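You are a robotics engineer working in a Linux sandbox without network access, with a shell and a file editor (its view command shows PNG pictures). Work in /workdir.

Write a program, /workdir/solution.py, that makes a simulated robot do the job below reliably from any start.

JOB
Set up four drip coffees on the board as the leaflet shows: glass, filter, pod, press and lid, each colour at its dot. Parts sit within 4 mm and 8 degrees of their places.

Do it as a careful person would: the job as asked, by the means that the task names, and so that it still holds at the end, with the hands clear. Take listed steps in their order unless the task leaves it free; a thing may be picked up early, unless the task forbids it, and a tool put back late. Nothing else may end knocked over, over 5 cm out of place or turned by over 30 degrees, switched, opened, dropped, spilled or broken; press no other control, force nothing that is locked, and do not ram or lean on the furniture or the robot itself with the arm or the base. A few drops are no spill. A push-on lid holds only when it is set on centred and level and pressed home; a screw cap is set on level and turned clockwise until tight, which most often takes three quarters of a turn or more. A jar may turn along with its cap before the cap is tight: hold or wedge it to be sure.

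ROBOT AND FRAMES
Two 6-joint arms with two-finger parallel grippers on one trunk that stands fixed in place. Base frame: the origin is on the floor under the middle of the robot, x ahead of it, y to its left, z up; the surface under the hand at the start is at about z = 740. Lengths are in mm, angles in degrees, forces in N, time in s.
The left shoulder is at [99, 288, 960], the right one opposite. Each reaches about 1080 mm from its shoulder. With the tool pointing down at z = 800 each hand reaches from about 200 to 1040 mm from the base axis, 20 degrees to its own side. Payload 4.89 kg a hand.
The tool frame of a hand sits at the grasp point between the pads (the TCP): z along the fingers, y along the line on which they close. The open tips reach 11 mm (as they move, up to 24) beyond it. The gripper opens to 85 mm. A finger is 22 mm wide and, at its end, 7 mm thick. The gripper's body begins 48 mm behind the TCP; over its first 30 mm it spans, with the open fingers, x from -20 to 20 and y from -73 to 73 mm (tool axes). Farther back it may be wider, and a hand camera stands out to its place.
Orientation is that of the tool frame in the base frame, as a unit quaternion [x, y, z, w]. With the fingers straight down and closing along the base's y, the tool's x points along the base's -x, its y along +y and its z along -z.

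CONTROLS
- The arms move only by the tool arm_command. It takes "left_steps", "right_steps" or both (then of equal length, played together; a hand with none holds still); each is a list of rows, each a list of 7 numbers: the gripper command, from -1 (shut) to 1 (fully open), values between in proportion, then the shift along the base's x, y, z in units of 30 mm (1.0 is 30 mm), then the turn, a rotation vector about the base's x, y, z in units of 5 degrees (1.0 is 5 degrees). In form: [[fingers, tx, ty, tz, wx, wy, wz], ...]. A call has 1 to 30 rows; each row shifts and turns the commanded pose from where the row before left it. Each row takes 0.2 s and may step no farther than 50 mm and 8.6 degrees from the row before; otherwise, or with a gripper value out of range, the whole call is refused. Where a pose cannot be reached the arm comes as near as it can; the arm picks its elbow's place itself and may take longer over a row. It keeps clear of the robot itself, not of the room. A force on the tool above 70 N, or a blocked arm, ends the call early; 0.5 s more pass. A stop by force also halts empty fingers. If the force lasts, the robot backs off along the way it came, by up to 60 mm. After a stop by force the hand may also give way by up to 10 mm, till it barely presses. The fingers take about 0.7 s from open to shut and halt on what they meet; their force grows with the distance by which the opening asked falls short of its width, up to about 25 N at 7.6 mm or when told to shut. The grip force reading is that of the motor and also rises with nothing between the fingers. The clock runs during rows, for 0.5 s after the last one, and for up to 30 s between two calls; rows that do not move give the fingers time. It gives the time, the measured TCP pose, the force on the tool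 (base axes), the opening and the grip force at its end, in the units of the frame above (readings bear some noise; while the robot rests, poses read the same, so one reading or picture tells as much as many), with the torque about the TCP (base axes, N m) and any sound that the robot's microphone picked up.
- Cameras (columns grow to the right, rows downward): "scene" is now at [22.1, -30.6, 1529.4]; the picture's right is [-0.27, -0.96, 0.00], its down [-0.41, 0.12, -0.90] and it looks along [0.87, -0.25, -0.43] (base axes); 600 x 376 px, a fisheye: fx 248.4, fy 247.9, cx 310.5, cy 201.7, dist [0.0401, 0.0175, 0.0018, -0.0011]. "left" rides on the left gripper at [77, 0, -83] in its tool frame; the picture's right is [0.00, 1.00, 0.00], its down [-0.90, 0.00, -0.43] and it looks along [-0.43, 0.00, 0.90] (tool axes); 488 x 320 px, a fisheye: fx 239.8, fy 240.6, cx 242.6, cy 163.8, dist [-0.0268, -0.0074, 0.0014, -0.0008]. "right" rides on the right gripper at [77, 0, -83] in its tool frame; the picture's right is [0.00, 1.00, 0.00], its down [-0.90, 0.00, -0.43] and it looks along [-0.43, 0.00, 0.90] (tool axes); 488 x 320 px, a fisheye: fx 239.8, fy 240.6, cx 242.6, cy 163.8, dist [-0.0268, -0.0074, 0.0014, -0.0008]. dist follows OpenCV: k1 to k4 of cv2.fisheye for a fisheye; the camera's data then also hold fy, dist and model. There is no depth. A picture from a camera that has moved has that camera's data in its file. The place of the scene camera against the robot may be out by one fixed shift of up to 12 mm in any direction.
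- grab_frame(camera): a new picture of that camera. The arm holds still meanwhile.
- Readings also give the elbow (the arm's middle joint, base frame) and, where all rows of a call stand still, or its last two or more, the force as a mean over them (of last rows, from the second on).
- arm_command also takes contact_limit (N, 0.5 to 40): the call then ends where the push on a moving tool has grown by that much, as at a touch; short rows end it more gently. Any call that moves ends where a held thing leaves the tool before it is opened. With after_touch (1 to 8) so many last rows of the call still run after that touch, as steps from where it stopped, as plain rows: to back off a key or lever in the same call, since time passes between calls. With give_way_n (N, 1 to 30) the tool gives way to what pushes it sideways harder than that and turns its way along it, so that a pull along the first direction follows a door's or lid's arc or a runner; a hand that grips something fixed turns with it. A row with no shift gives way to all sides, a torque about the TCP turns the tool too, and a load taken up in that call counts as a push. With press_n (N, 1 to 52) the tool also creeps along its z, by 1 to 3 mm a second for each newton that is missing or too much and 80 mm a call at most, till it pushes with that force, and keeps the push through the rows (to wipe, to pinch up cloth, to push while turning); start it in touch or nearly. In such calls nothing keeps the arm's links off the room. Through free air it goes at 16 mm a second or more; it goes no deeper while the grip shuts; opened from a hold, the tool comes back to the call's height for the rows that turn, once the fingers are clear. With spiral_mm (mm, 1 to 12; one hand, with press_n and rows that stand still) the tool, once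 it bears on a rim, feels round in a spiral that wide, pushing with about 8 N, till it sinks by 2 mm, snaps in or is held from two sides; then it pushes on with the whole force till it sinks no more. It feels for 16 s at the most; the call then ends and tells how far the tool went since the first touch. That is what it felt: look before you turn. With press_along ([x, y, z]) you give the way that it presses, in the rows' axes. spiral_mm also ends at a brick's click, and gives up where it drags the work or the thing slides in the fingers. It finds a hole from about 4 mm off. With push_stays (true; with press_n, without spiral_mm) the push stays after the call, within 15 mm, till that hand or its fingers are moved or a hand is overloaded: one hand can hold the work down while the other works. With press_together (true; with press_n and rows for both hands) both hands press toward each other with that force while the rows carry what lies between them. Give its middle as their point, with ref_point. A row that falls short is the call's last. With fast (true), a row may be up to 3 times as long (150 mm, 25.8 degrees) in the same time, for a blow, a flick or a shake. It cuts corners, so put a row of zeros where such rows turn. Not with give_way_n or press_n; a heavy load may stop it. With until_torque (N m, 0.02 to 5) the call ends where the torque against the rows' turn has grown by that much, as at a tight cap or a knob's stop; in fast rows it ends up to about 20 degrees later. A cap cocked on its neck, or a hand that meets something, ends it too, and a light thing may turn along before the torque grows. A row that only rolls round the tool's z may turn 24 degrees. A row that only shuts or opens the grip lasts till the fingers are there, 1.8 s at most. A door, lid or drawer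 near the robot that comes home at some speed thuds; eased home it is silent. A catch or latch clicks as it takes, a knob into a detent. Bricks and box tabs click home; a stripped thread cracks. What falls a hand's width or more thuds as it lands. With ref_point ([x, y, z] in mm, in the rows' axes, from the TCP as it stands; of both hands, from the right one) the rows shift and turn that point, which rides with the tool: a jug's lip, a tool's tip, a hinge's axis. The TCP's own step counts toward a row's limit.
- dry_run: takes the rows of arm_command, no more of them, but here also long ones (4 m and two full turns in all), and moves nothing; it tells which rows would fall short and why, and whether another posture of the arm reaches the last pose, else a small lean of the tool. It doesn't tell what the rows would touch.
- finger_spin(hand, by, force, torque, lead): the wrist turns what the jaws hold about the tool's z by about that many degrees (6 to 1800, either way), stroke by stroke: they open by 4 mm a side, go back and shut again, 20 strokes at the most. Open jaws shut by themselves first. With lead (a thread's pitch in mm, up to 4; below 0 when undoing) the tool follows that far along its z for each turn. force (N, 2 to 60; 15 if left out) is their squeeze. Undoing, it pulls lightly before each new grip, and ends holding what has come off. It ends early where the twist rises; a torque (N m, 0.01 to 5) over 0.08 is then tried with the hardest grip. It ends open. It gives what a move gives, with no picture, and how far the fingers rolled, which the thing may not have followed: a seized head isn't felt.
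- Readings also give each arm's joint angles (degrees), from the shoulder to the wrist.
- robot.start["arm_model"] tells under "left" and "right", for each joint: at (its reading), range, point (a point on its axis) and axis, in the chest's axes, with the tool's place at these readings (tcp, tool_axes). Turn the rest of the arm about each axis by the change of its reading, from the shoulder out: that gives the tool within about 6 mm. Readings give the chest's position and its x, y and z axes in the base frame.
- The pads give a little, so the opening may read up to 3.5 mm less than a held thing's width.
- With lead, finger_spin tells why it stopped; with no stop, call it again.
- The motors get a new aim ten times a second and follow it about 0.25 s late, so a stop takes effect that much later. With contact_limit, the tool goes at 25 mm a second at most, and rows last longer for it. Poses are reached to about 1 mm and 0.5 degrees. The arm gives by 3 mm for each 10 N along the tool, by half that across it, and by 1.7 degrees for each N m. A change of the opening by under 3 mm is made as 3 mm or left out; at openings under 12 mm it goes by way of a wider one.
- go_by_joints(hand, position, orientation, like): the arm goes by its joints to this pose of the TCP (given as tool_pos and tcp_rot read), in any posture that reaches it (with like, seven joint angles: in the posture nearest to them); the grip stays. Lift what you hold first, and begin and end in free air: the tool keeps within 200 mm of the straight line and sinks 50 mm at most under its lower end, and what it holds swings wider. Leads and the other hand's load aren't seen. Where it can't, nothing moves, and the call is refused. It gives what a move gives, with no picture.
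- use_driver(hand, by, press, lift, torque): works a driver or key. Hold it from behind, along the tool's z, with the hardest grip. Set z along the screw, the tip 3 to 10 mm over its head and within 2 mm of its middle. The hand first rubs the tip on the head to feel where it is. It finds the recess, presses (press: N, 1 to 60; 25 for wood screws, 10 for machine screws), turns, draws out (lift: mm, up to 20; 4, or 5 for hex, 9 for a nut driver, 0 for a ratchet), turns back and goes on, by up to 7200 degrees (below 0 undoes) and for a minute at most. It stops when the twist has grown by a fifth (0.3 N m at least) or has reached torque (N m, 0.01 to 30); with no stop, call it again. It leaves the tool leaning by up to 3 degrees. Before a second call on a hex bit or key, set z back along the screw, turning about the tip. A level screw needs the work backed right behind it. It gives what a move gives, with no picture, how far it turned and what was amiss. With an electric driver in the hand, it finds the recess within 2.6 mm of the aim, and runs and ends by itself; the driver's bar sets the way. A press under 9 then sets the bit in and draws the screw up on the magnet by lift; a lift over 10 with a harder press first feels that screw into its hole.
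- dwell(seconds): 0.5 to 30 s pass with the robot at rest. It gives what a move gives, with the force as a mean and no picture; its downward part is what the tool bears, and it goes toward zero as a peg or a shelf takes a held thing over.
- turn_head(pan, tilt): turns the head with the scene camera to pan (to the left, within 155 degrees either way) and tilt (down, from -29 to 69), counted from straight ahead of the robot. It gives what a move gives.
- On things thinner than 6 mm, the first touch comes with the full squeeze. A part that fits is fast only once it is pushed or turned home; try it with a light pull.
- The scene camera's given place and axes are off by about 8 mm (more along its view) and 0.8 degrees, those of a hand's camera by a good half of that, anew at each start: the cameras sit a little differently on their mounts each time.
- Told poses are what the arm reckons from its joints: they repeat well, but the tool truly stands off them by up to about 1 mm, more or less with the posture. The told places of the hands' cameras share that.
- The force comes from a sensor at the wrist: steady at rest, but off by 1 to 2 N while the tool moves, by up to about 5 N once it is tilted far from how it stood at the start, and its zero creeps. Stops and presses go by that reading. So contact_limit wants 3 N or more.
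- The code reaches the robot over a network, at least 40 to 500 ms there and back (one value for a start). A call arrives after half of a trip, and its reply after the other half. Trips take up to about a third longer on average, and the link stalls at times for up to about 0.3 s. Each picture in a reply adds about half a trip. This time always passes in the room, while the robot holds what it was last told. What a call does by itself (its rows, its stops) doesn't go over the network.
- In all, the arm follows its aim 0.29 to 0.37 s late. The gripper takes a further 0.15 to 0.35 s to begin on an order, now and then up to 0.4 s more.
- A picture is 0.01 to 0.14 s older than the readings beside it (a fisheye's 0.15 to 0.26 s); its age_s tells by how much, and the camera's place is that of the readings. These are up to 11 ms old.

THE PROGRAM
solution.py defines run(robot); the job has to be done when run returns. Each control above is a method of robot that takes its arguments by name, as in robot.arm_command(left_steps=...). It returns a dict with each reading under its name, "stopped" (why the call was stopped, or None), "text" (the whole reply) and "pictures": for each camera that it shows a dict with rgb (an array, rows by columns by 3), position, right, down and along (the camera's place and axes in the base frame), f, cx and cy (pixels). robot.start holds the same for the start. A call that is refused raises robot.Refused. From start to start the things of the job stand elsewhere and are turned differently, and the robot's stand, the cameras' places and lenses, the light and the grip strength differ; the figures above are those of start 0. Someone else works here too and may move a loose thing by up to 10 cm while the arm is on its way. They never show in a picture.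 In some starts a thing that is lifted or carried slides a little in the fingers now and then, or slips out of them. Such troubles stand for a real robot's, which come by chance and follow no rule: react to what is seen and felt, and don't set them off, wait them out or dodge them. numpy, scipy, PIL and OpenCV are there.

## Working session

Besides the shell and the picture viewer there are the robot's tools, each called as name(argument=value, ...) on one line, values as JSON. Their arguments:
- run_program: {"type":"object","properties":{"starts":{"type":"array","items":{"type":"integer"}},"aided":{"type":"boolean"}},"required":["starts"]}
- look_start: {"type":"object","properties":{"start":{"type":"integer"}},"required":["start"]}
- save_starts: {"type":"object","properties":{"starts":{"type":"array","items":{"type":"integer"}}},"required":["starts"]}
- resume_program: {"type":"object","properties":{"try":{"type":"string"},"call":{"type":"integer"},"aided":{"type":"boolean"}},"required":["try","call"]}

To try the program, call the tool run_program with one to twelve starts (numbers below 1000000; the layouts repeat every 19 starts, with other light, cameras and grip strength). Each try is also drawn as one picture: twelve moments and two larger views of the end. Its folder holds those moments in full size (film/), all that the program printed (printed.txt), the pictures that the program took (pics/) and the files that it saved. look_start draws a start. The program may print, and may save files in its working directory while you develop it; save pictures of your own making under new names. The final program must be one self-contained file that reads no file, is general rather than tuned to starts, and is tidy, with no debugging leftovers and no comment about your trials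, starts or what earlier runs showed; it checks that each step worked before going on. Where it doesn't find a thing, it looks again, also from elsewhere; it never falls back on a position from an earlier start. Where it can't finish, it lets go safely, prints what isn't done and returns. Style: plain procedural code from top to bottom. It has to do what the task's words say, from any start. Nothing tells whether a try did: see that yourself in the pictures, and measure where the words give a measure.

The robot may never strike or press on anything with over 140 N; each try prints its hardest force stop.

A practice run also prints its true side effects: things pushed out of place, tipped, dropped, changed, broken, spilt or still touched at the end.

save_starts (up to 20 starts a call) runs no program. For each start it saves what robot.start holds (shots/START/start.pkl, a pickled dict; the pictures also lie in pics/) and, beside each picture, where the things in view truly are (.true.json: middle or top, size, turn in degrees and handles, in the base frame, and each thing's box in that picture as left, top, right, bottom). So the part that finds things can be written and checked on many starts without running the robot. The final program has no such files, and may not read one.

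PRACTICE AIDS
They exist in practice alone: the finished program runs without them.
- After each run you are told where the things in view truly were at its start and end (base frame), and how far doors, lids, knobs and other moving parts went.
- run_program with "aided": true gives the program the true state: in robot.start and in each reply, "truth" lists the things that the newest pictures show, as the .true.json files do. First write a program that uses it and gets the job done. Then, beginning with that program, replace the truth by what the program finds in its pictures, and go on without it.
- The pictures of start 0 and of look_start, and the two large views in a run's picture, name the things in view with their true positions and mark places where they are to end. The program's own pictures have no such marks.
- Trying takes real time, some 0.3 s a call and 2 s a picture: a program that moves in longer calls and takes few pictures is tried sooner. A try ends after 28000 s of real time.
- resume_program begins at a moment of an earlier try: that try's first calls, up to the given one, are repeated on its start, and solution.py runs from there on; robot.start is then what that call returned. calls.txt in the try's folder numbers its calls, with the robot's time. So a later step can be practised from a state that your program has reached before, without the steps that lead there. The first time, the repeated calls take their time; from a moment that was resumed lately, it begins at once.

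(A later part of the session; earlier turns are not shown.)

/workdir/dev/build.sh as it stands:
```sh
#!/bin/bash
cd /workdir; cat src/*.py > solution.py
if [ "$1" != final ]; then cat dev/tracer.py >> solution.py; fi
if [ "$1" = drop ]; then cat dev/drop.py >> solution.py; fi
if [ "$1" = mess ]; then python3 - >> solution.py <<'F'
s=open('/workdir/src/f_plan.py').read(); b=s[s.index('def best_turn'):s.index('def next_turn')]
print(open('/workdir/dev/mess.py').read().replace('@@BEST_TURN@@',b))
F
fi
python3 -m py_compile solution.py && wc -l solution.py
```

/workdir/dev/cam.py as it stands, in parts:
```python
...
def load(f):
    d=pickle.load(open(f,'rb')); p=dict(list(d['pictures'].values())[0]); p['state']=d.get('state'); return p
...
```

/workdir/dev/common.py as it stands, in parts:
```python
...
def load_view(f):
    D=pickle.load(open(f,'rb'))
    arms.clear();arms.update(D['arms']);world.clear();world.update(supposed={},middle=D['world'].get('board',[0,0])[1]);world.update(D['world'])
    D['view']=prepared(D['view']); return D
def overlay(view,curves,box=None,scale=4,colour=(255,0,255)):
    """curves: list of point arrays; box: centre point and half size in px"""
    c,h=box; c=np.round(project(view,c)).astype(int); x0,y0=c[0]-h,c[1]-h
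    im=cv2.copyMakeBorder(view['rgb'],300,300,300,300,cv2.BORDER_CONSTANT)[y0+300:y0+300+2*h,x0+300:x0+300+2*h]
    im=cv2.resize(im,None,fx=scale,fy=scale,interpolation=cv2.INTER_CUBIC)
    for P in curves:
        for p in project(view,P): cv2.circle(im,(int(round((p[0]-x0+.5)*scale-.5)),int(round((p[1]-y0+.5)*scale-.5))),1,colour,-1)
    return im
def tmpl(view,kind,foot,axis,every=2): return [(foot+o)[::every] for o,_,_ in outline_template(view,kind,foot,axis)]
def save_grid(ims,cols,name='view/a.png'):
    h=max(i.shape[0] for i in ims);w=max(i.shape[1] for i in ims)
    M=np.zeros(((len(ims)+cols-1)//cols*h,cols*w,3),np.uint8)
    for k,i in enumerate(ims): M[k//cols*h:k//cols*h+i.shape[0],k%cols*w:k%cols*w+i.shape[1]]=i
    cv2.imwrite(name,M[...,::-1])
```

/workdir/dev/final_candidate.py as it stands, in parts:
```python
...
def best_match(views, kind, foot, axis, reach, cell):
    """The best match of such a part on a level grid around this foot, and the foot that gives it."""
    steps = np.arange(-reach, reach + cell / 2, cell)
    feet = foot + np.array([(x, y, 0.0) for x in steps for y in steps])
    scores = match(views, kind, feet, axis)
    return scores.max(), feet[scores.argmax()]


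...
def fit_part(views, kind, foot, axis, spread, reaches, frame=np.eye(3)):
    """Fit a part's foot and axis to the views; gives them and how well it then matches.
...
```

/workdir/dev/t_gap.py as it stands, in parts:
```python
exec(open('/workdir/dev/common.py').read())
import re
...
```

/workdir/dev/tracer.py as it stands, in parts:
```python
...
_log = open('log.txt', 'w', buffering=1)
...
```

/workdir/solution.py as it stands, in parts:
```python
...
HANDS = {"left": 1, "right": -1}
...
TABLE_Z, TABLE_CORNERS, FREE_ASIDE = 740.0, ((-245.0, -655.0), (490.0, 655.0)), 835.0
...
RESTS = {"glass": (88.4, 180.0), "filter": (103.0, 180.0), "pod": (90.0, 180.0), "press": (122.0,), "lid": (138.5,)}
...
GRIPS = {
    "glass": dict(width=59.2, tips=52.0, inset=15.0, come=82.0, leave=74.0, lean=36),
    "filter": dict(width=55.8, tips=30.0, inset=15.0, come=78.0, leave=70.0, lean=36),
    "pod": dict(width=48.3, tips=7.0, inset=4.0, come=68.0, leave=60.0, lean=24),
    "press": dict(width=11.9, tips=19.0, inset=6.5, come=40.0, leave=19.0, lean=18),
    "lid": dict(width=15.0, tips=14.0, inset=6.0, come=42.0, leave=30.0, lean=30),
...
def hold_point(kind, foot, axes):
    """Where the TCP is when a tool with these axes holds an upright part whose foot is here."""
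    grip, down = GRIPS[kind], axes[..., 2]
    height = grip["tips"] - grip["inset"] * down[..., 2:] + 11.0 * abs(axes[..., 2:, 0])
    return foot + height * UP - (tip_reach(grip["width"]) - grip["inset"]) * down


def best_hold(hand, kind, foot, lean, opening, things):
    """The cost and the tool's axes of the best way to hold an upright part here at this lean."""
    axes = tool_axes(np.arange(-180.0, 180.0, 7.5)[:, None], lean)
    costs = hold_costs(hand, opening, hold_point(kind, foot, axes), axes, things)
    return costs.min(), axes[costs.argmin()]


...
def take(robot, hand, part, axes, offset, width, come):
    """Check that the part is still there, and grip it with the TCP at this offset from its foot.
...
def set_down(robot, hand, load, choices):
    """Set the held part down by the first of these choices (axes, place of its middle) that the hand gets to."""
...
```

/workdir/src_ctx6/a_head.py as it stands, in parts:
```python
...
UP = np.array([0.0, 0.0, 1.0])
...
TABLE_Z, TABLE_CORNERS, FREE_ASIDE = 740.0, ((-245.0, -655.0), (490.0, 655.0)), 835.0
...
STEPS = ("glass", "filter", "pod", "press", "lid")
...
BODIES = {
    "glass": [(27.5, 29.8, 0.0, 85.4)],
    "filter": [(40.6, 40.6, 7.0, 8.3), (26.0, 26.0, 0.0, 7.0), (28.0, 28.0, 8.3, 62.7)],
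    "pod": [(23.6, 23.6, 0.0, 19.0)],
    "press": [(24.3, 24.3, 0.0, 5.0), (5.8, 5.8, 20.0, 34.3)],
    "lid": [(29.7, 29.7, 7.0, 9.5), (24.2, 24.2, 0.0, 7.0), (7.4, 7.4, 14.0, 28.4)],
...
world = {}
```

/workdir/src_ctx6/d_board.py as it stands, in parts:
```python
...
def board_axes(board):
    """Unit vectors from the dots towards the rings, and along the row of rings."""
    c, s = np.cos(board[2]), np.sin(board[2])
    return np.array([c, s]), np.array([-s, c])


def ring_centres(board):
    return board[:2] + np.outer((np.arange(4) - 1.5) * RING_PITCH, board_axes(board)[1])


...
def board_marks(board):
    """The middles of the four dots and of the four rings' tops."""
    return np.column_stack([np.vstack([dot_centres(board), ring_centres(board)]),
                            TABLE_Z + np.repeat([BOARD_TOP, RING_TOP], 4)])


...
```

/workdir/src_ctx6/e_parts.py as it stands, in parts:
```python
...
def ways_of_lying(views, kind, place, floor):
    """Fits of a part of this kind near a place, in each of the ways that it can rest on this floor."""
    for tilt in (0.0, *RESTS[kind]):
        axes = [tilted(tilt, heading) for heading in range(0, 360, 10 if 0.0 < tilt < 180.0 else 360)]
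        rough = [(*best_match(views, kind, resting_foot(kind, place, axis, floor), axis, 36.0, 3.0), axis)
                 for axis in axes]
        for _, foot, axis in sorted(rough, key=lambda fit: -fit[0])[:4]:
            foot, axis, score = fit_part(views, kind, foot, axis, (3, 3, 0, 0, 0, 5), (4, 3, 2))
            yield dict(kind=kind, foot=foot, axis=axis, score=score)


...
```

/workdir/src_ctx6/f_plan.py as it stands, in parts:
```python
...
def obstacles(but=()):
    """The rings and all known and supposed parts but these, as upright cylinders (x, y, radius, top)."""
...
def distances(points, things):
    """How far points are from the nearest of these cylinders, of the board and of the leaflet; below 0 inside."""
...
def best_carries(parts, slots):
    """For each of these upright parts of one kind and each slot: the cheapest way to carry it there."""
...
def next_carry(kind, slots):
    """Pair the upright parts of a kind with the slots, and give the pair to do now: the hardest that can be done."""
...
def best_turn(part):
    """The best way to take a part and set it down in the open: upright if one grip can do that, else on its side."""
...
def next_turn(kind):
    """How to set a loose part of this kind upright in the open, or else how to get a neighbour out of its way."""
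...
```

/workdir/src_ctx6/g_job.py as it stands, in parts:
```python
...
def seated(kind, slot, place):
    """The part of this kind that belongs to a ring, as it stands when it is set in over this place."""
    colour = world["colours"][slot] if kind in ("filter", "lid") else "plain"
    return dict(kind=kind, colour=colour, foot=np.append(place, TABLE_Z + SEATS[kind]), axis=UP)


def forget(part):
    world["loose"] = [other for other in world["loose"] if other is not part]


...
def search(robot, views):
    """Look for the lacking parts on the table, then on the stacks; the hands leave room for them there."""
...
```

```bash
cd /workdir && find . -name parts.pkl | sort | head -30 | tr '\n' ' '; cat > dev/t_moved.py <<'F'
exec(open('/workdir/dev/common.py').read())
from multiprocessing import Pool
def job(d):
    C,L,b=pickle.load(open(d,'rb')); rng=np.random.default_rng(int(b[0]*100))
    world.clear(); world.update(board=b,middle=b[1],leaflet=L,loose=sum([[dict(c,axis=UP) for c in C if c['kind']==k][:4] for k in STEPS],[]),stacks=[[],[],[],[]],colours=['blue','green','yellow','red'],bumps=[],supposed={})
    world["area"] = Delaunay(np.array([p["foot"] for p in world["loose"][:16]] + list(board_marks(b)))[:, :2])
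    out=[]
    for k in STEPS:
        while slots:=[s for s in range(4) if len(world['stacks'][s])==STEPS.index(k)]:
            c=next_carry(k,slots)
            if not c: return out+[('nominal fail',d)]
            p=c['part']; home=p['foot'].copy(); r=BODIES[k][0][1]
            for _ in range(int(sys.argv[1])):
                for _ in range(100):
                    a=rng.uniform(0,2*np.pi); p['foot']=home+rng.uniform(50,100)*np.array([np.cos(a),np.sin(a),0])
                    lo,hi=b[:2]+TABLE_CORNERS
                    if distances(p['foot']+UP,obstacles([p]))>r+10 and (p['foot'][:2]>lo+r).all() and (p['foot'][:2]<hi-r).all(): break
                else: continue
                cost=best_carries([p],[c['slot']])[0][0]['cost']
                how='carry' if cost<1e3 else 'turn' if best_turn(p) else 'none'
                if how=='none':
                    keep=world['loose']; world['loose']=[p]+[q for q in keep if q['kind']!=k]
                    how='aside' if next_turn(k) else 'none'; world['loose']=keep
                leaf=(L[:2]-p['foot'][:2])@board_axes(L)[0]
                out.append((k,how,p['foot'][:2].round().astype(int).tolist(),int(leaf),int(b[0]),int(b[1]),int(distances(p['foot']+UP,obstacles([p]))-r)))
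            p['foot']=home; forget(p); world['stacks'][c['slot']].append(seated(k,c['slot'],ring_centres(b)[c['slot']]))
    return out
R=sum(Pool(2).map(job,sorted(glob.glob('**/parts.pkl',recursive=True))[:19]),[])
import collections
print(sorted(collections.Counter(r[:2] for r in R).items()))
for r in R:
    if r[1] not in('carry','turn','aside'): print(r)
print('glass near leaflet',sum(r[0]=='glass' and r[3]<90 and abs(r[2][1]-r[5])<230 for r in R),'of',len(R))
F
OMP_NUM_THREADS=1 timeout 560 python3 dev/t_moved.py 4
```

```text
./runs/006_start100/parts.pkl ./runs/006_start101/parts.pkl ./runs/006_start102/parts.pkl ./runs/006_start103/parts.pkl ./runs/006_start104/parts.pkl ./runs/006_start95/parts.pkl ./runs/006_start96/parts.pkl ./runs/006_start97/parts.pkl ./runs/006_start98/parts.pkl ./runs/006_start99/parts.pkl multiprocessing.pool.RemoteTraceback: 
"""
Traceback (most recent call last):
  File "/workdir/dev/t_moved.py", line 10, in job
    c=next_carry(k,slots)
  File "/workdir/src/f_plan.py", line 91, in next_carry
    carries = best_carries(parts, slots)
  File "/workdir/src/f_plan.py", line 71, in best_carries
    holds = [best_hold(hand, kind, foot, lean, opening, things) for foot, opening, things in ends]
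             ~~~~~~~~~^^^^^^^^^^^^^^^^^^^^^^^^^^^^^^^^^^^^^^^^^
  File "/workdir/src/f_plan.py", line 57, in best_hold
    costs = hold_costs(hand, opening, hold_point(kind, foot, axes), axes, things)
  File "/workdir/src/f_plan.py", line 36, in hold_costs
    room = np.minimum((distances(centres, things) - radii).min(1), (centres[..., 2] - radii - TABLE_Z)[:, 8:].min(1))
                       ~~~~~~~~~^^^^^^^^^^^^^^^^^
  File "/workdir/src/f_plan.py", line 28, in distances
    behind, along = ((points[..., :2] - world["leaflet"][:2]) @ way for way in board_axes(world["leaflet"]))
    ^^^^^^^^^^^^^
  File "/workdir/src/f_plan.py", line 28, in <genexpr>
    behind, along = ((points[..., :2] - world["leaflet"][:2]) @ way for way in board_axes(world["leaflet"]))
                      ~~~~~~~~~~~~~~~~^~~~~~~~~~~~~~~~~~~~~~
ValueError: operands could not be broadcast together with shapes (48,22,2) (2,2) 
"""

The above exception was the direct cause of the following exception:

Traceback (most recent call last):
  File "/workdir/dev/t_moved.py", line 28, in <module>
    R=sum(Pool(2).map(job,sorted(glob.glob('**/parts.pkl',recursive=True))[:19]),[])
          ~~~~~~~~~~~^^^^^^^^^^^^^^^^^^^^^^^^^^^^^^^^^^^^^^^^^^^^^^^^^^^^^^^^^^^
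ValueError: operands could not be broadcast together with shapes (48,22,2) (2,2) 
```

```bash
cd /workdir && cat > dev/layouts.py <<'F'
exec(open('/workdir/dev/common.py').read())
import re
out={}
for d in sorted(glob.glob('runs/0*'),reverse=True):
    if not os.path.exists(d+'/log.txt'): continue
    lay=int(d.split('start')[1])%19
    if lay in out: continue
    m=re.search(r'look view(\d+) take',open(d+'/log.txt').read())
    if not m or not os.path.exists(d+'/v%04d.pkl'%int(m[1])): continue
    D=pickle.load(open(d+'/v%04d.pkl'%int(m[1]),'rb')); W=D['world']
    L=W['loose']+[D['loc']['part']]
    if len(L)==20 and np.shape(W['leaflet'])==(3,) and 'area' in W: out[lay]=dict(W,loose=L,middle=W['board'][1],supposed={},bumps=[])
pickle.dump(out,open('dev/layouts.pkl','wb'))
for k in sorted(out): print(k,out[k]['board'].round(),out[k]['leaflet'].round(2),end=' | ')
F
python3 dev/layouts.py; python3 - <<'F'
s=open('/workdir/dev/t_moved.py').read()
a=s.index("    C,L,b=pickle"); b=s.index("    out=[]")
s=s[:a]+"    world.clear(); world.update(pickle.load(open('dev/layouts.pkl','rb'))[d]); b,L=world['board'],world['leaflet']; rng=np.random.default_rng(d)\n"+s[b:]
s=s.replace("sorted(glob.glob('**/parts.pkl',recursive=True))[:19]","sorted(pickle.load(open('dev/layouts.pkl','rb'))),1")
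open('/workdir/dev/t_moved.py','w').write(s)
F
echo; time OMP_NUM_THREADS=1 timeout 540 python3 dev/t_moved.py 4 2>&1 | tail -50
```

```text
0 [754.  50.  -0.] [ 1.00676e+03 -2.27500e+01 -3.00000e-02] | 1 [804.  -0.  -0.] [ 1.04184e+03 -5.31000e+00 -1.20000e-01] | 2 [703.  50.  -0.] [9.6835e+02 1.1977e+02 3.0000e-02] | 3 [ 703. -100.   -0.] [ 9.6441e+02 -9.8310e+01  5.0000e-02] | 4 [653.   0.   0.] [ 9.0481e+02 -6.2910e+01  3.0000e-02] | 5 [ 653. -101.   -0.] [ 9.2233e+02 -6.5930e+01 -6.0000e-02] | 6 [653. -51.  -0.] [883.94 -99.02   0.  ] | 7 [654. -51.   0.] [ 8.9809e+02 -8.0750e+01 -1.2000e-01] | 8 [653.  -0.   0.] [9.1297e+02 2.8390e+01 9.0000e-02] | 9 [753. -50.   0.] [ 9.9441e+02 -8.3120e+01  3.0000e-02] | 10 [753.  50.   0.] [1.02923e+03 3.92000e+00 1.00000e-02] | 11 [ 653. -101.   -0.] [ 9.1422e+02 -1.7567e+02  3.0000e-02] | 12 [653.  -0.  -0.] [ 9.0742e+02 -4.9250e+01  4.0000e-02] | 13 [652.  50.  -0.] [9.1232e+02 3.1890e+01 7.0000e-02] | 14 [ 652. -100.    0.] [ 9.0650e+02 -1.2011e+02 -8.0000e-02] | 15 [653. -50.  -0.] [ 9.057e+02 -1.862e+01 -2.000e-02] | 16 [704.  50.   0.] [ 9.5458e+02  1.3913e+02 -2.0000e-02] | 17 [ 753. -101.   -0.] [ 1.02169e+03 -2.03890e+02  2.00000e-02] | 18 [654.  -1.   0.] [ 9.1495e+02  6.3700e+00 -2.0000e-02] | 
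[(('filter', 'carry'), 303), (('glass', 'carry'), 304), (('lid', 'carry'), 303), (('lid', 'none'), 1), (('pod', 'carry'), 304), (('press', 'carry'), 304)]
('lid', 'none', [998, 26], 47, 803, 0, 13)
glass near leaflet 33 of 1519
real	2m43.510s
user	4m4.068s
sys	1m1.342s
```

```bash
cd /workdir && python3 - <<'F'
p='src/e_parts.py'; s=open(p).read()
old='''    for tilt in (0.0, *RESTS[kind]):
        axes = ['''
new='''    for tilt in (0.0, *RESTS[kind]):
        handicap = 0.1 if (kind, tilt) == ("glass", 180.0) else 0.0  # an upright glass has nearly the same outline
        axes = ['''
assert s.count(old)==1; s=s.replace(old,new)
old='''            yield dict(kind=kind, foot=foot, axis=axis, score=score)
'''
new='''            yield dict(kind=kind, foot=foot, axis=axis, score=score - handicap)
'''
assert s.count(old)==1; s=s.replace(old,new); open(p,'w').write(s)
F
cat > dev/leaf.py <<'F'


# ================= practice harness: stands each glass in front of the leaflet without telling the program
MOST_ROUNDS, MOST_SETBACKS = 40, 9
_lf = {'rng': None, 'done': set()}
_advance = advance
def steps_left():
    return () if min(len(s) for s in world['stacks']) else STEPS
def advance(robot, kind):
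    if _lf['rng'] is None: _lf['rng'] = np.random.default_rng(int(abs(world['board'][0] * 1000)))
    rng = _lf['rng']; key = sum(len(s) for s in world['stacks']); left = [p for p in world['loose'] if p['kind'] == kind]
    if key not in _lf['done'] and left:
        _lf['done'].add(key); part = left[0]; home = part['foot'].copy(); grip = GRIPS[kind]; best = (np.inf,)
        ahead, along = board_axes(world['leaflet'])
        for _ in range(60):
            gap = rng.uniform(40, 75)
            spot = np.append(world['leaflet'][:2] - gap * ahead + rng.uniform(-200, 200) * along, TABLE_Z)
            if distances(spot + UP, obstacles([part])) < 37: continue
            for hand, lean in itertools.product(HANDS, (12, 24, 36)):
                a, b = (best_hold(hand, kind, f, lean, grip['come'], obstacles([part])) for f in (home, spot))
                if a[0] + b[0] < best[0]: best = (a[0] + b[0], hand, a[1], b[1], spot, gap)
            if best[0] < 40: break
        if best[0] < np.inf:
            _, hand, ta, pa, spot, gap = best
            load = take(robot, hand, part, ta, hold_point(kind, 0.0, ta), grip['width'], grip['come'])
            if load: set_down(robot, hand, load, [(pa, spot[:2])])
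            _log.write('DROP %s@%d,%d/gap%d\n' % (kind, spot[0], spot[1], gap))
            return False
    return _advance(robot, kind)
F
dev/build.sh && cat dev/leaf.py >> solution.py && python3 -m py_compile solution.py && python3 dev/t_191c.py | head -4
```

```text
1673 solution.py
[72, 73, 75, 76, 78, 79, 82, 83, 85, 86, 88, 89]
[[1000.  223.]
 [1098.  237.]]
far (array([1003.,  194.,  740.]), array([0., 0., 1.]), 0.489)
```

run_program(starts=[191,171,180,181,175,187], aided=true)

```text
start 191: the program ran to its end; ended at 533 s after 287 calls; force stops 0; side effects: none; picture: runs/022_start191/film.png
truly, at the start (base frame, mm): coffee glass middle [930.0, 212.0, 783.0], turned 148.0 degrees; drip filter middle [781.0, -294.0, 771.0], turned -68.0 degrees; coffee pod middle [730.0, 398.0, 749.0], turned 115.0 degrees; filter press middle [659.0, 48.0, 756.0], turned -96.0 degrees; filter lid middle [711.0, -413.0, 754.0], turned -64.0 degrees; coffee glass middle [921.0, -230.0, 783.0], turned -61.0 degrees; drip filter middle [744.0, 284.0, 771.0], turned -91.0 degrees; coffee pod middle [635.0, 321.0, 749.0], turned 81.0 degrees; filter press middle [641.0, -35.0, 756.0], turned -91.0 degrees; filter lid middle [655.0, -289.0, 754.0], turned -106.0 degrees; coffee glass middle [914.0, 438.0, 783.0], turned 16.0 degrees; drip filter middle [900.0, -478.0, 771.0], turned -118.0 degrees; coffee pod middle [651.0, 225.0, 749.0], turned 63.0 degrees; filter press middle [676.0, -114.0, 756.0], turned -66.0 degrees; filter lid middle [914.0, 83.0, 754.0], turned 133.0 degrees; coffee glass middle [979.0, -341.0, 783.0], turned -150.0 degrees
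truly, at the end (base frame, mm): coffee glass middle [802.0, 48.0, 801.0], turned 140.0 degrees; drip filter middle [781.0, -294.0, 771.0], turned -68.0 degrees; coffee pod middle [730.0, 398.0, 749.0], turned 115.0 degrees; filter press middle [659.0, 48.0, 756.0], turned -96.0 degrees; filter lid middle [711.0, -413.0, 754.0], turned -64.0 degrees; coffee glass middle [804.0, -49.0, 801.0], turned 8.0 degrees; drip filter middle [744.0, 284.0, 771.0], turned -91.0 degrees; coffee pod middle [635.0, 321.0, 749.0], turned 81.0 degrees; filter press middle [641.0, -35.0, 756.0], turned -91.0 degrees; filter lid middle [655.0, -289.0, 754.0], turned -106.0 degrees; coffee glass middle [803.0, 148.0, 801.0], turned -13.0 degrees; drip filter middle [900.0, -478.0, 771.0], turned -118.0 degrees; coffee pod middle [651.0, 225.0, 749.0], turned 63.0 degrees; filter press middle [676.0, -114.0, 756.0], turned -66.0 degrees; filter lid middle [914.0, 83.0, 754.0], turned 133.0 degrees; coffee glass middle [802.0, -147.0, 801.0], turned -144.0 degrees
Not done at ring 1 from the right: filter, pod, press, lid
Not done at ring 2 from the right: filter, pod, press, lid
Not done at ring 3 from the right: filter, pod, press, lid
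Not done at ring 4 from the right: filter, pod, press, lid

start 171: the program ran to its end; ended at 1094 s after 489 calls; force stops 0; side effects: none; picture: runs/022_start171/film.png
truly, at the start (base frame, mm): coffee glass middle [882.0, 275.0, 783.0], turned 144.0 degrees; drip filter middle [861.0, -234.0, 771.0], turned -81.0 degrees; coffee pod middle [843.0, 485.0, 749.0], turned -130.0 degrees; filter press middle [607.0, 85.0, 756.0], turned 148.0 degrees; filter lid middle [613.0, -355.0, 754.0], turned -68.0 degrees; coffee glass middle [870.0, -136.0, 783.0], turned -85.0 degrees; drip filter middle [721.0, 338.0, 771.0], turned -80.0 degrees; coffee pod middle [596.0, 392.0, 749.0], turned -109.0 degrees; filter press middle [604.0, 6.0, 756.0], turned -170.0 degrees; filter lid middle [709.0, -308.0, 754.0], turned 175.0 degrees; coffee glass middle [973.0, 445.0, 783.0], turned 47.0 degrees; drip filter middle [807.0, -346.0, 771.0], turned -96.0 degrees; coffee pod middle [578.0, 306.0, 749.0], turned 110.0 degrees; filter press middle [595.0, -61.0, 756.0], turned -90.0 degrees; filter lid middle [887.0, 72.0, 754.0], turned -180.0 degrees; coffee glass middle [971.0, -368.0, 783.0], turned -93.0 degrees
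truly, at the end (base frame, mm): coffee glass middle [882.0, 275.0, 783.0], turned 144.0 degrees; drip filter middle [861.0, -234.0, 771.0], turned -81.0 degrees; coffee pod middle [843.0, 485.0, 749.0], turned -130.0 degrees; filter press middle [607.0, 85.0, 756.0], turned 148.0 degrees; filter lid middle [613.0, -355.0, 754.0], turned -68.0 degrees; coffee glass middle [870.0, -136.0, 783.0], turned -85.0 degrees; drip filter middle [721.0, 338.0, 771.0], turned -80.0 degrees; coffee pod middle [596.0, 392.0, 749.0], turned -109.0 degrees; filter press middle [604.0, 6.0, 756.0], turned -170.0 degrees; filter lid middle [709.0, -308.0, 754.0], turned 175.0 degrees; coffee glass middle [957.0, 46.0, 783.0], turned 29.0 degrees; drip filter middle [807.0, -346.0, 771.0], turned -96.0 degrees; coffee pod middle [578.0, 306.0, 749.0], turned 110.0 degrees; filter press middle [595.0, -61.0, 756.0], turned -90.0 degrees; filter lid middle [887.0, 72.0, 754.0], turned -180.0 degrees; coffee glass middle [753.0, -97.0, 801.0], turned -78.0 degrees
Not done at ring 1 from the right: filter, pod, press, lid
Not done at ring 2 from the right: glass, filter, pod, press, lid
Not done at ring 3 from the right: glass, filter, pod, press, lid
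Not done at ring 4 from the right: glass, filter, pod, press, lid

start 180: the program ran to its end; ended at 553 s after 287 calls; force stops 0; side effects: none; picture: runs/022_start180/film.png
truly, at the start (base frame, mm): coffee glass middle [903.0, 148.0, 783.0], turned 36.0 degrees; drip filter middle [744.0, -356.0, 771.0], turned 91.0 degrees; coffee pod middle [638.0, 426.0, 749.0], turned 22.0 degrees; filter press middle [613.0, 14.0, 756.0], turned 134.0 degrees; filter lid middle [727.0, -456.0, 754.0], turned -124.0 degrees; coffee glass middle [913.0, -300.0, 783.0], turned -33.0 degrees; drip filter middle [765.0, 285.0, 771.0], turned -53.0 degrees; coffee pod middle [639.0, 301.0, 749.0], turned 1.0 degrees; filter press middle [639.0, -153.0, 756.0], turned -92.0 degrees; filter lid middle [627.0, -362.0, 754.0], turned -89.0 degrees; coffee glass middle [912.0, 362.0, 783.0], turned -48.0 degrees; drip filter middle [601.0, -562.0, 771.0], turned -71.0 degrees; coffee pod middle [607.0, 232.0, 749.0], turned -170.0 degrees; filter press middle [560.0, -150.0, 756.0], turned 17.0 degrees; filter lid middle [889.0, 22.0, 754.0], turned 144.0 degrees; coffee glass middle [845.0, -397.0, 783.0], turned -16.0 degrees
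truly, at the end (base frame, mm): coffee glass middle [753.0, 98.0, 801.0], turned -1.0 degrees; drip filter middle [744.0, -356.0, 771.0], turned 91.0 degrees; coffee pod middle [638.0, 426.0, 749.0], turned 22.0 degrees; filter press middle [613.0, 14.0, 756.0], turned 134.0 degrees; filter lid middle [727.0, -456.0, 754.0], turned -124.0 degrees; coffee glass middle [752.0, -99.0, 801.0], turned -10.0 degrees; drip filter middle [765.0, 285.0, 771.0], turned -53.0 degrees; coffee pod middle [639.0, 301.0, 749.0], turned 1.0 degrees; filter press middle [639.0, -153.0, 756.0], turned -92.0 degrees; filter lid middle [627.0, -362.0, 754.0], turned -89.0 degrees; coffee glass middle [753.0, -1.0, 801.0], turned -82.0 degrees; drip filter middle [601.0, -562.0, 771.0], turned -71.0 degrees; coffee pod middle [607.0, 232.0, 749.0], turned -170.0 degrees; filter press middle [560.0, -150.0, 756.0], turned 17.0 degrees; filter lid middle [889.0, 22.0, 754.0], turned 144.0 degrees; coffee glass middle [754.0, -197.0, 801.0], turned 13.0 degrees
Not done at ring 1 from the right: filter, pod, press, lid
Not done at ring 2 from the right: filter, pod, press, lid
Not done at ring 3 from the right: filter, pod, press, lid
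Not done at ring 4 from the right: filter, pod, press, lid

start 181: the program ran to its end; ended at 753 s after 378 calls; force stops 0; side effects: none; picture: runs/022_start181/film.png
truly, at the start (base frame, mm): coffee glass middle [883.0, 281.0, 783.0], turned 170.0 degrees; drip filter middle [726.0, -243.0, 771.0], turned -180.0 degrees; coffee pod middle [644.0, 460.0, 749.0], turned 53.0 degrees; filter press middle [617.0, 107.0, 756.0], turned -166.0 degrees; filter lid middle [615.0, -358.0, 754.0], turned -83.0 degrees; coffee glass middle [863.0, -178.0, 783.0], turned 55.0 degrees; drip filter middle [783.0, 368.0, 771.0], turned 173.0 degrees; coffee pod middle [557.0, 398.0, 749.0], turned -166.0 degrees; filter press middle [587.0, 31.0, 756.0], turned -102.0 degrees; filter lid middle [614.0, -263.0, 754.0], turned -103.0 degrees; coffee glass middle [969.0, 448.0, 783.0], turned 165.0 degrees; drip filter middle [773.0, -357.0, 771.0], turned -59.0 degrees; coffee pod middle [618.0, 318.0, 749.0], turned 173.0 degrees; filter press middle [623.0, -61.0, 756.0], turned 18.0 degrees; filter lid middle [892.0, 123.0, 754.0], turned -92.0 degrees; coffee glass middle [900.0, -289.0, 783.0], turned 142.0 degrees
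truly, at the end (base frame, mm): coffee glass middle [950.0, 145.0, 783.0], turned 164.0 degrees; drip filter middle [726.0, -243.0, 771.0], turned -180.0 degrees; coffee pod middle [644.0, 460.0, 749.0], turned 53.0 degrees; filter press middle [617.0, 107.0, 756.0], turned -166.0 degrees; filter lid middle [615.0, -358.0, 754.0], turned -83.0 degrees; coffee glass middle [863.0, -178.0, 783.0], turned 55.0 degrees; drip filter middle [783.0, 368.0, 771.0], turned 173.0 degrees; coffee pod middle [557.0, 398.0, 749.0], turned -166.0 degrees; filter press middle [587.0, 31.0, 756.0], turned -102.0 degrees; filter lid middle [614.0, -263.0, 754.0], turned -103.0 degrees; coffee glass middle [753.0, 99.0, 801.0], turned 135.0 degrees; drip filter middle [773.0, -357.0, 771.0], turned -59.0 degrees; coffee pod middle [618.0, 318.0, 749.0], turned 173.0 degrees; filter press middle [623.0, -61.0, 756.0], turned 18.0 degrees; filter lid middle [892.0, 123.0, 754.0], turned -92.0 degrees; coffee glass middle [900.0, -289.0, 783.0], turned 142.0 degrees
Not done at ring 1 from the right: glass, filter, pod, press, lid
Not done at ring 2 from the right: glass, filter, pod, press, lid
Not done at ring 3 from the right: filter, pod, press, lid
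Not done at ring 4 from the right: glass, filter, pod, press, lid

start 175: the program ran to its end; ended at 588 s after 297 calls; force stops 0; side effects: none; picture: runs/022_start175/film.png
truly, at the start (base frame, mm): coffee glass middle [895.0, 237.0, 783.0], turned -54.0 degrees; drip filter middle [586.0, -298.0, 771.0], turned 4.0 degrees; coffee pod middle [494.0, 463.0, 749.0], turned -129.0 degrees; filter press middle [480.0, 55.0, 756.0], turned -76.0 degrees; filter lid middle [545.0, -508.0, 754.0], turned 42.0 degrees; coffee glass middle [836.0, -194.0, 783.0], turned -99.0 degrees; drip filter middle [675.0, 286.0, 771.0], turned -163.0 degrees; coffee pod middle [537.0, 326.0, 749.0], turned -1.0 degrees; filter press middle [534.0, -27.0, 756.0], turned -70.0 degrees; filter lid middle [481.0, -312.0, 754.0], turned 76.0 degrees; coffee glass middle [829.0, 435.0, 783.0], turned 79.0 degrees; drip filter middle [654.0, -436.0, 771.0], turned -19.0 degrees; coffee pod middle [491.0, 251.0, 749.0], turned -101.0 degrees; filter press middle [513.0, -120.0, 756.0], turned -87.0 degrees; filter lid middle [829.0, 127.0, 754.0], turned 91.0 degrees; coffee glass middle [816.0, -367.0, 783.0], turned 13.0 degrees
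truly, at the end (base frame, mm): coffee glass middle [652.0, 147.0, 801.0], turned -62.0 degrees; drip filter middle [586.0, -298.0, 771.0], turned 4.0 degrees; coffee pod middle [494.0, 463.0, 749.0], turned -129.0 degrees; filter press middle [480.0, 55.0, 756.0], turned -76.0 degrees; filter lid middle [545.0, -508.0, 754.0], turned 42.0 degrees; coffee glass middle [653.0, -49.0, 801.0], turned -39.0 degrees; drip filter middle [675.0, 286.0, 771.0], turned -163.0 degrees; coffee pod middle [537.0, 326.0, 749.0], turned -1.0 degrees; filter press middle [534.0, -27.0, 756.0], turned -70.0 degrees; filter lid middle [481.0, -312.0, 754.0], turned 76.0 degrees; coffee glass middle [652.0, 48.0, 801.0], turned 34.0 degrees; drip filter middle [654.0, -436.0, 771.0], turned -19.0 degrees; coffee pod middle [491.0, 251.0, 749.0], turned -101.0 degrees; filter press middle [513.0, -120.0, 756.0], turned -87.0 degrees; filter lid middle [829.0, 127.0, 754.0], turned 91.0 degrees; coffee glass middle [652.0, -147.0, 801.0], turned 4.0 degrees
Not done at ring 1 from the right: filter, pod, press, lid
Not done at ring 2 from the right: filter, pod, press, lid
Not done at ring 3 from the right: filter, pod, press, lid
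Not done at ring 4 from the right: filter, pod, press, lid

start 187: the program ran to its end; ended at 556 s after 295 calls; force stops 0; side effects: none; picture: runs/022_start187/film.png
truly, at the start (base frame, mm): coffee glass middle [871.0, 228.0, 783.0], turned -76.0 degrees; drip filter middle [721.0, -235.0, 771.0], turned -88.0 degrees; coffee pod middle [540.0, 453.0, 749.0], turned 147.0 degrees; filter press middle [545.0, 105.0, 756.0], turned -90.0 degrees; filter lid middle [528.0, -363.0, 754.0], turned -102.0 degrees; coffee glass middle [846.0, -201.0, 783.0], turned 75.0 degrees; drip filter middle [806.0, 345.0, 771.0], turned -59.0 degrees; coffee pod middle [637.0, 402.0, 749.0], turned -58.0 degrees; filter press middle [581.0, 28.0, 756.0], turned 95.0 degrees; filter lid middle [570.0, -246.0, 754.0], turned -167.0 degrees; coffee glass middle [882.0, 489.0, 783.0], turned 140.0 degrees; drip filter middle [727.0, -348.0, 771.0], turned -102.0 degrees; coffee pod middle [606.0, 303.0, 749.0], turned -94.0 degrees; filter press middle [545.0, -64.0, 756.0], turned 151.0 degrees; filter lid middle [856.0, 110.0, 754.0], turned 101.0 degrees; coffee glass middle [881.0, -291.0, 783.0], turned -109.0 degrees
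truly, at the end (base frame, mm): coffee glass middle [703.0, -98.0, 801.0], turned -151.0 degrees; drip filter middle [721.0, -235.0, 771.0], turned -88.0 degrees; coffee pod middle [540.0, 453.0, 749.0], turned 147.0 degrees; filter press middle [545.0, 105.0, 756.0], turned -90.0 degrees; filter lid middle [528.0, -363.0, 754.0], turned -102.0 degrees; coffee glass middle [703.0, 196.0, 801.0], turned -7.0 degrees; drip filter middle [806.0, 345.0, 771.0], turned -59.0 degrees; coffee pod middle [637.0, 402.0, 749.0], turned -58.0 degrees; filter press middle [581.0, 28.0, 756.0], turned 95.0 degrees; filter lid middle [570.0, -246.0, 754.0], turned -167.0 degrees; coffee glass middle [703.0, 99.0, 801.0], turned 96.0 degrees; drip filter middle [727.0, -348.0, 771.0], turned -102.0 degrees; coffee pod middle [606.0, 303.0, 749.0], turned -94.0 degrees; filter press middle [545.0, -64.0, 756.0], turned 151.0 degrees; filter lid middle [856.0, 110.0, 754.0], turned 101.0 degrees; coffee glass middle [703.0, 0.0, 801.0], turned -139.0 degrees
Not done at ring 1 from the right: filter, pod, press, lid
Not done at ring 2 from the right: filter, pod, press, lid
Not done at ring 3 from the right: filter, pod, press, lid
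Not done at ring 4 from the right: filter, pod, press, lid
```

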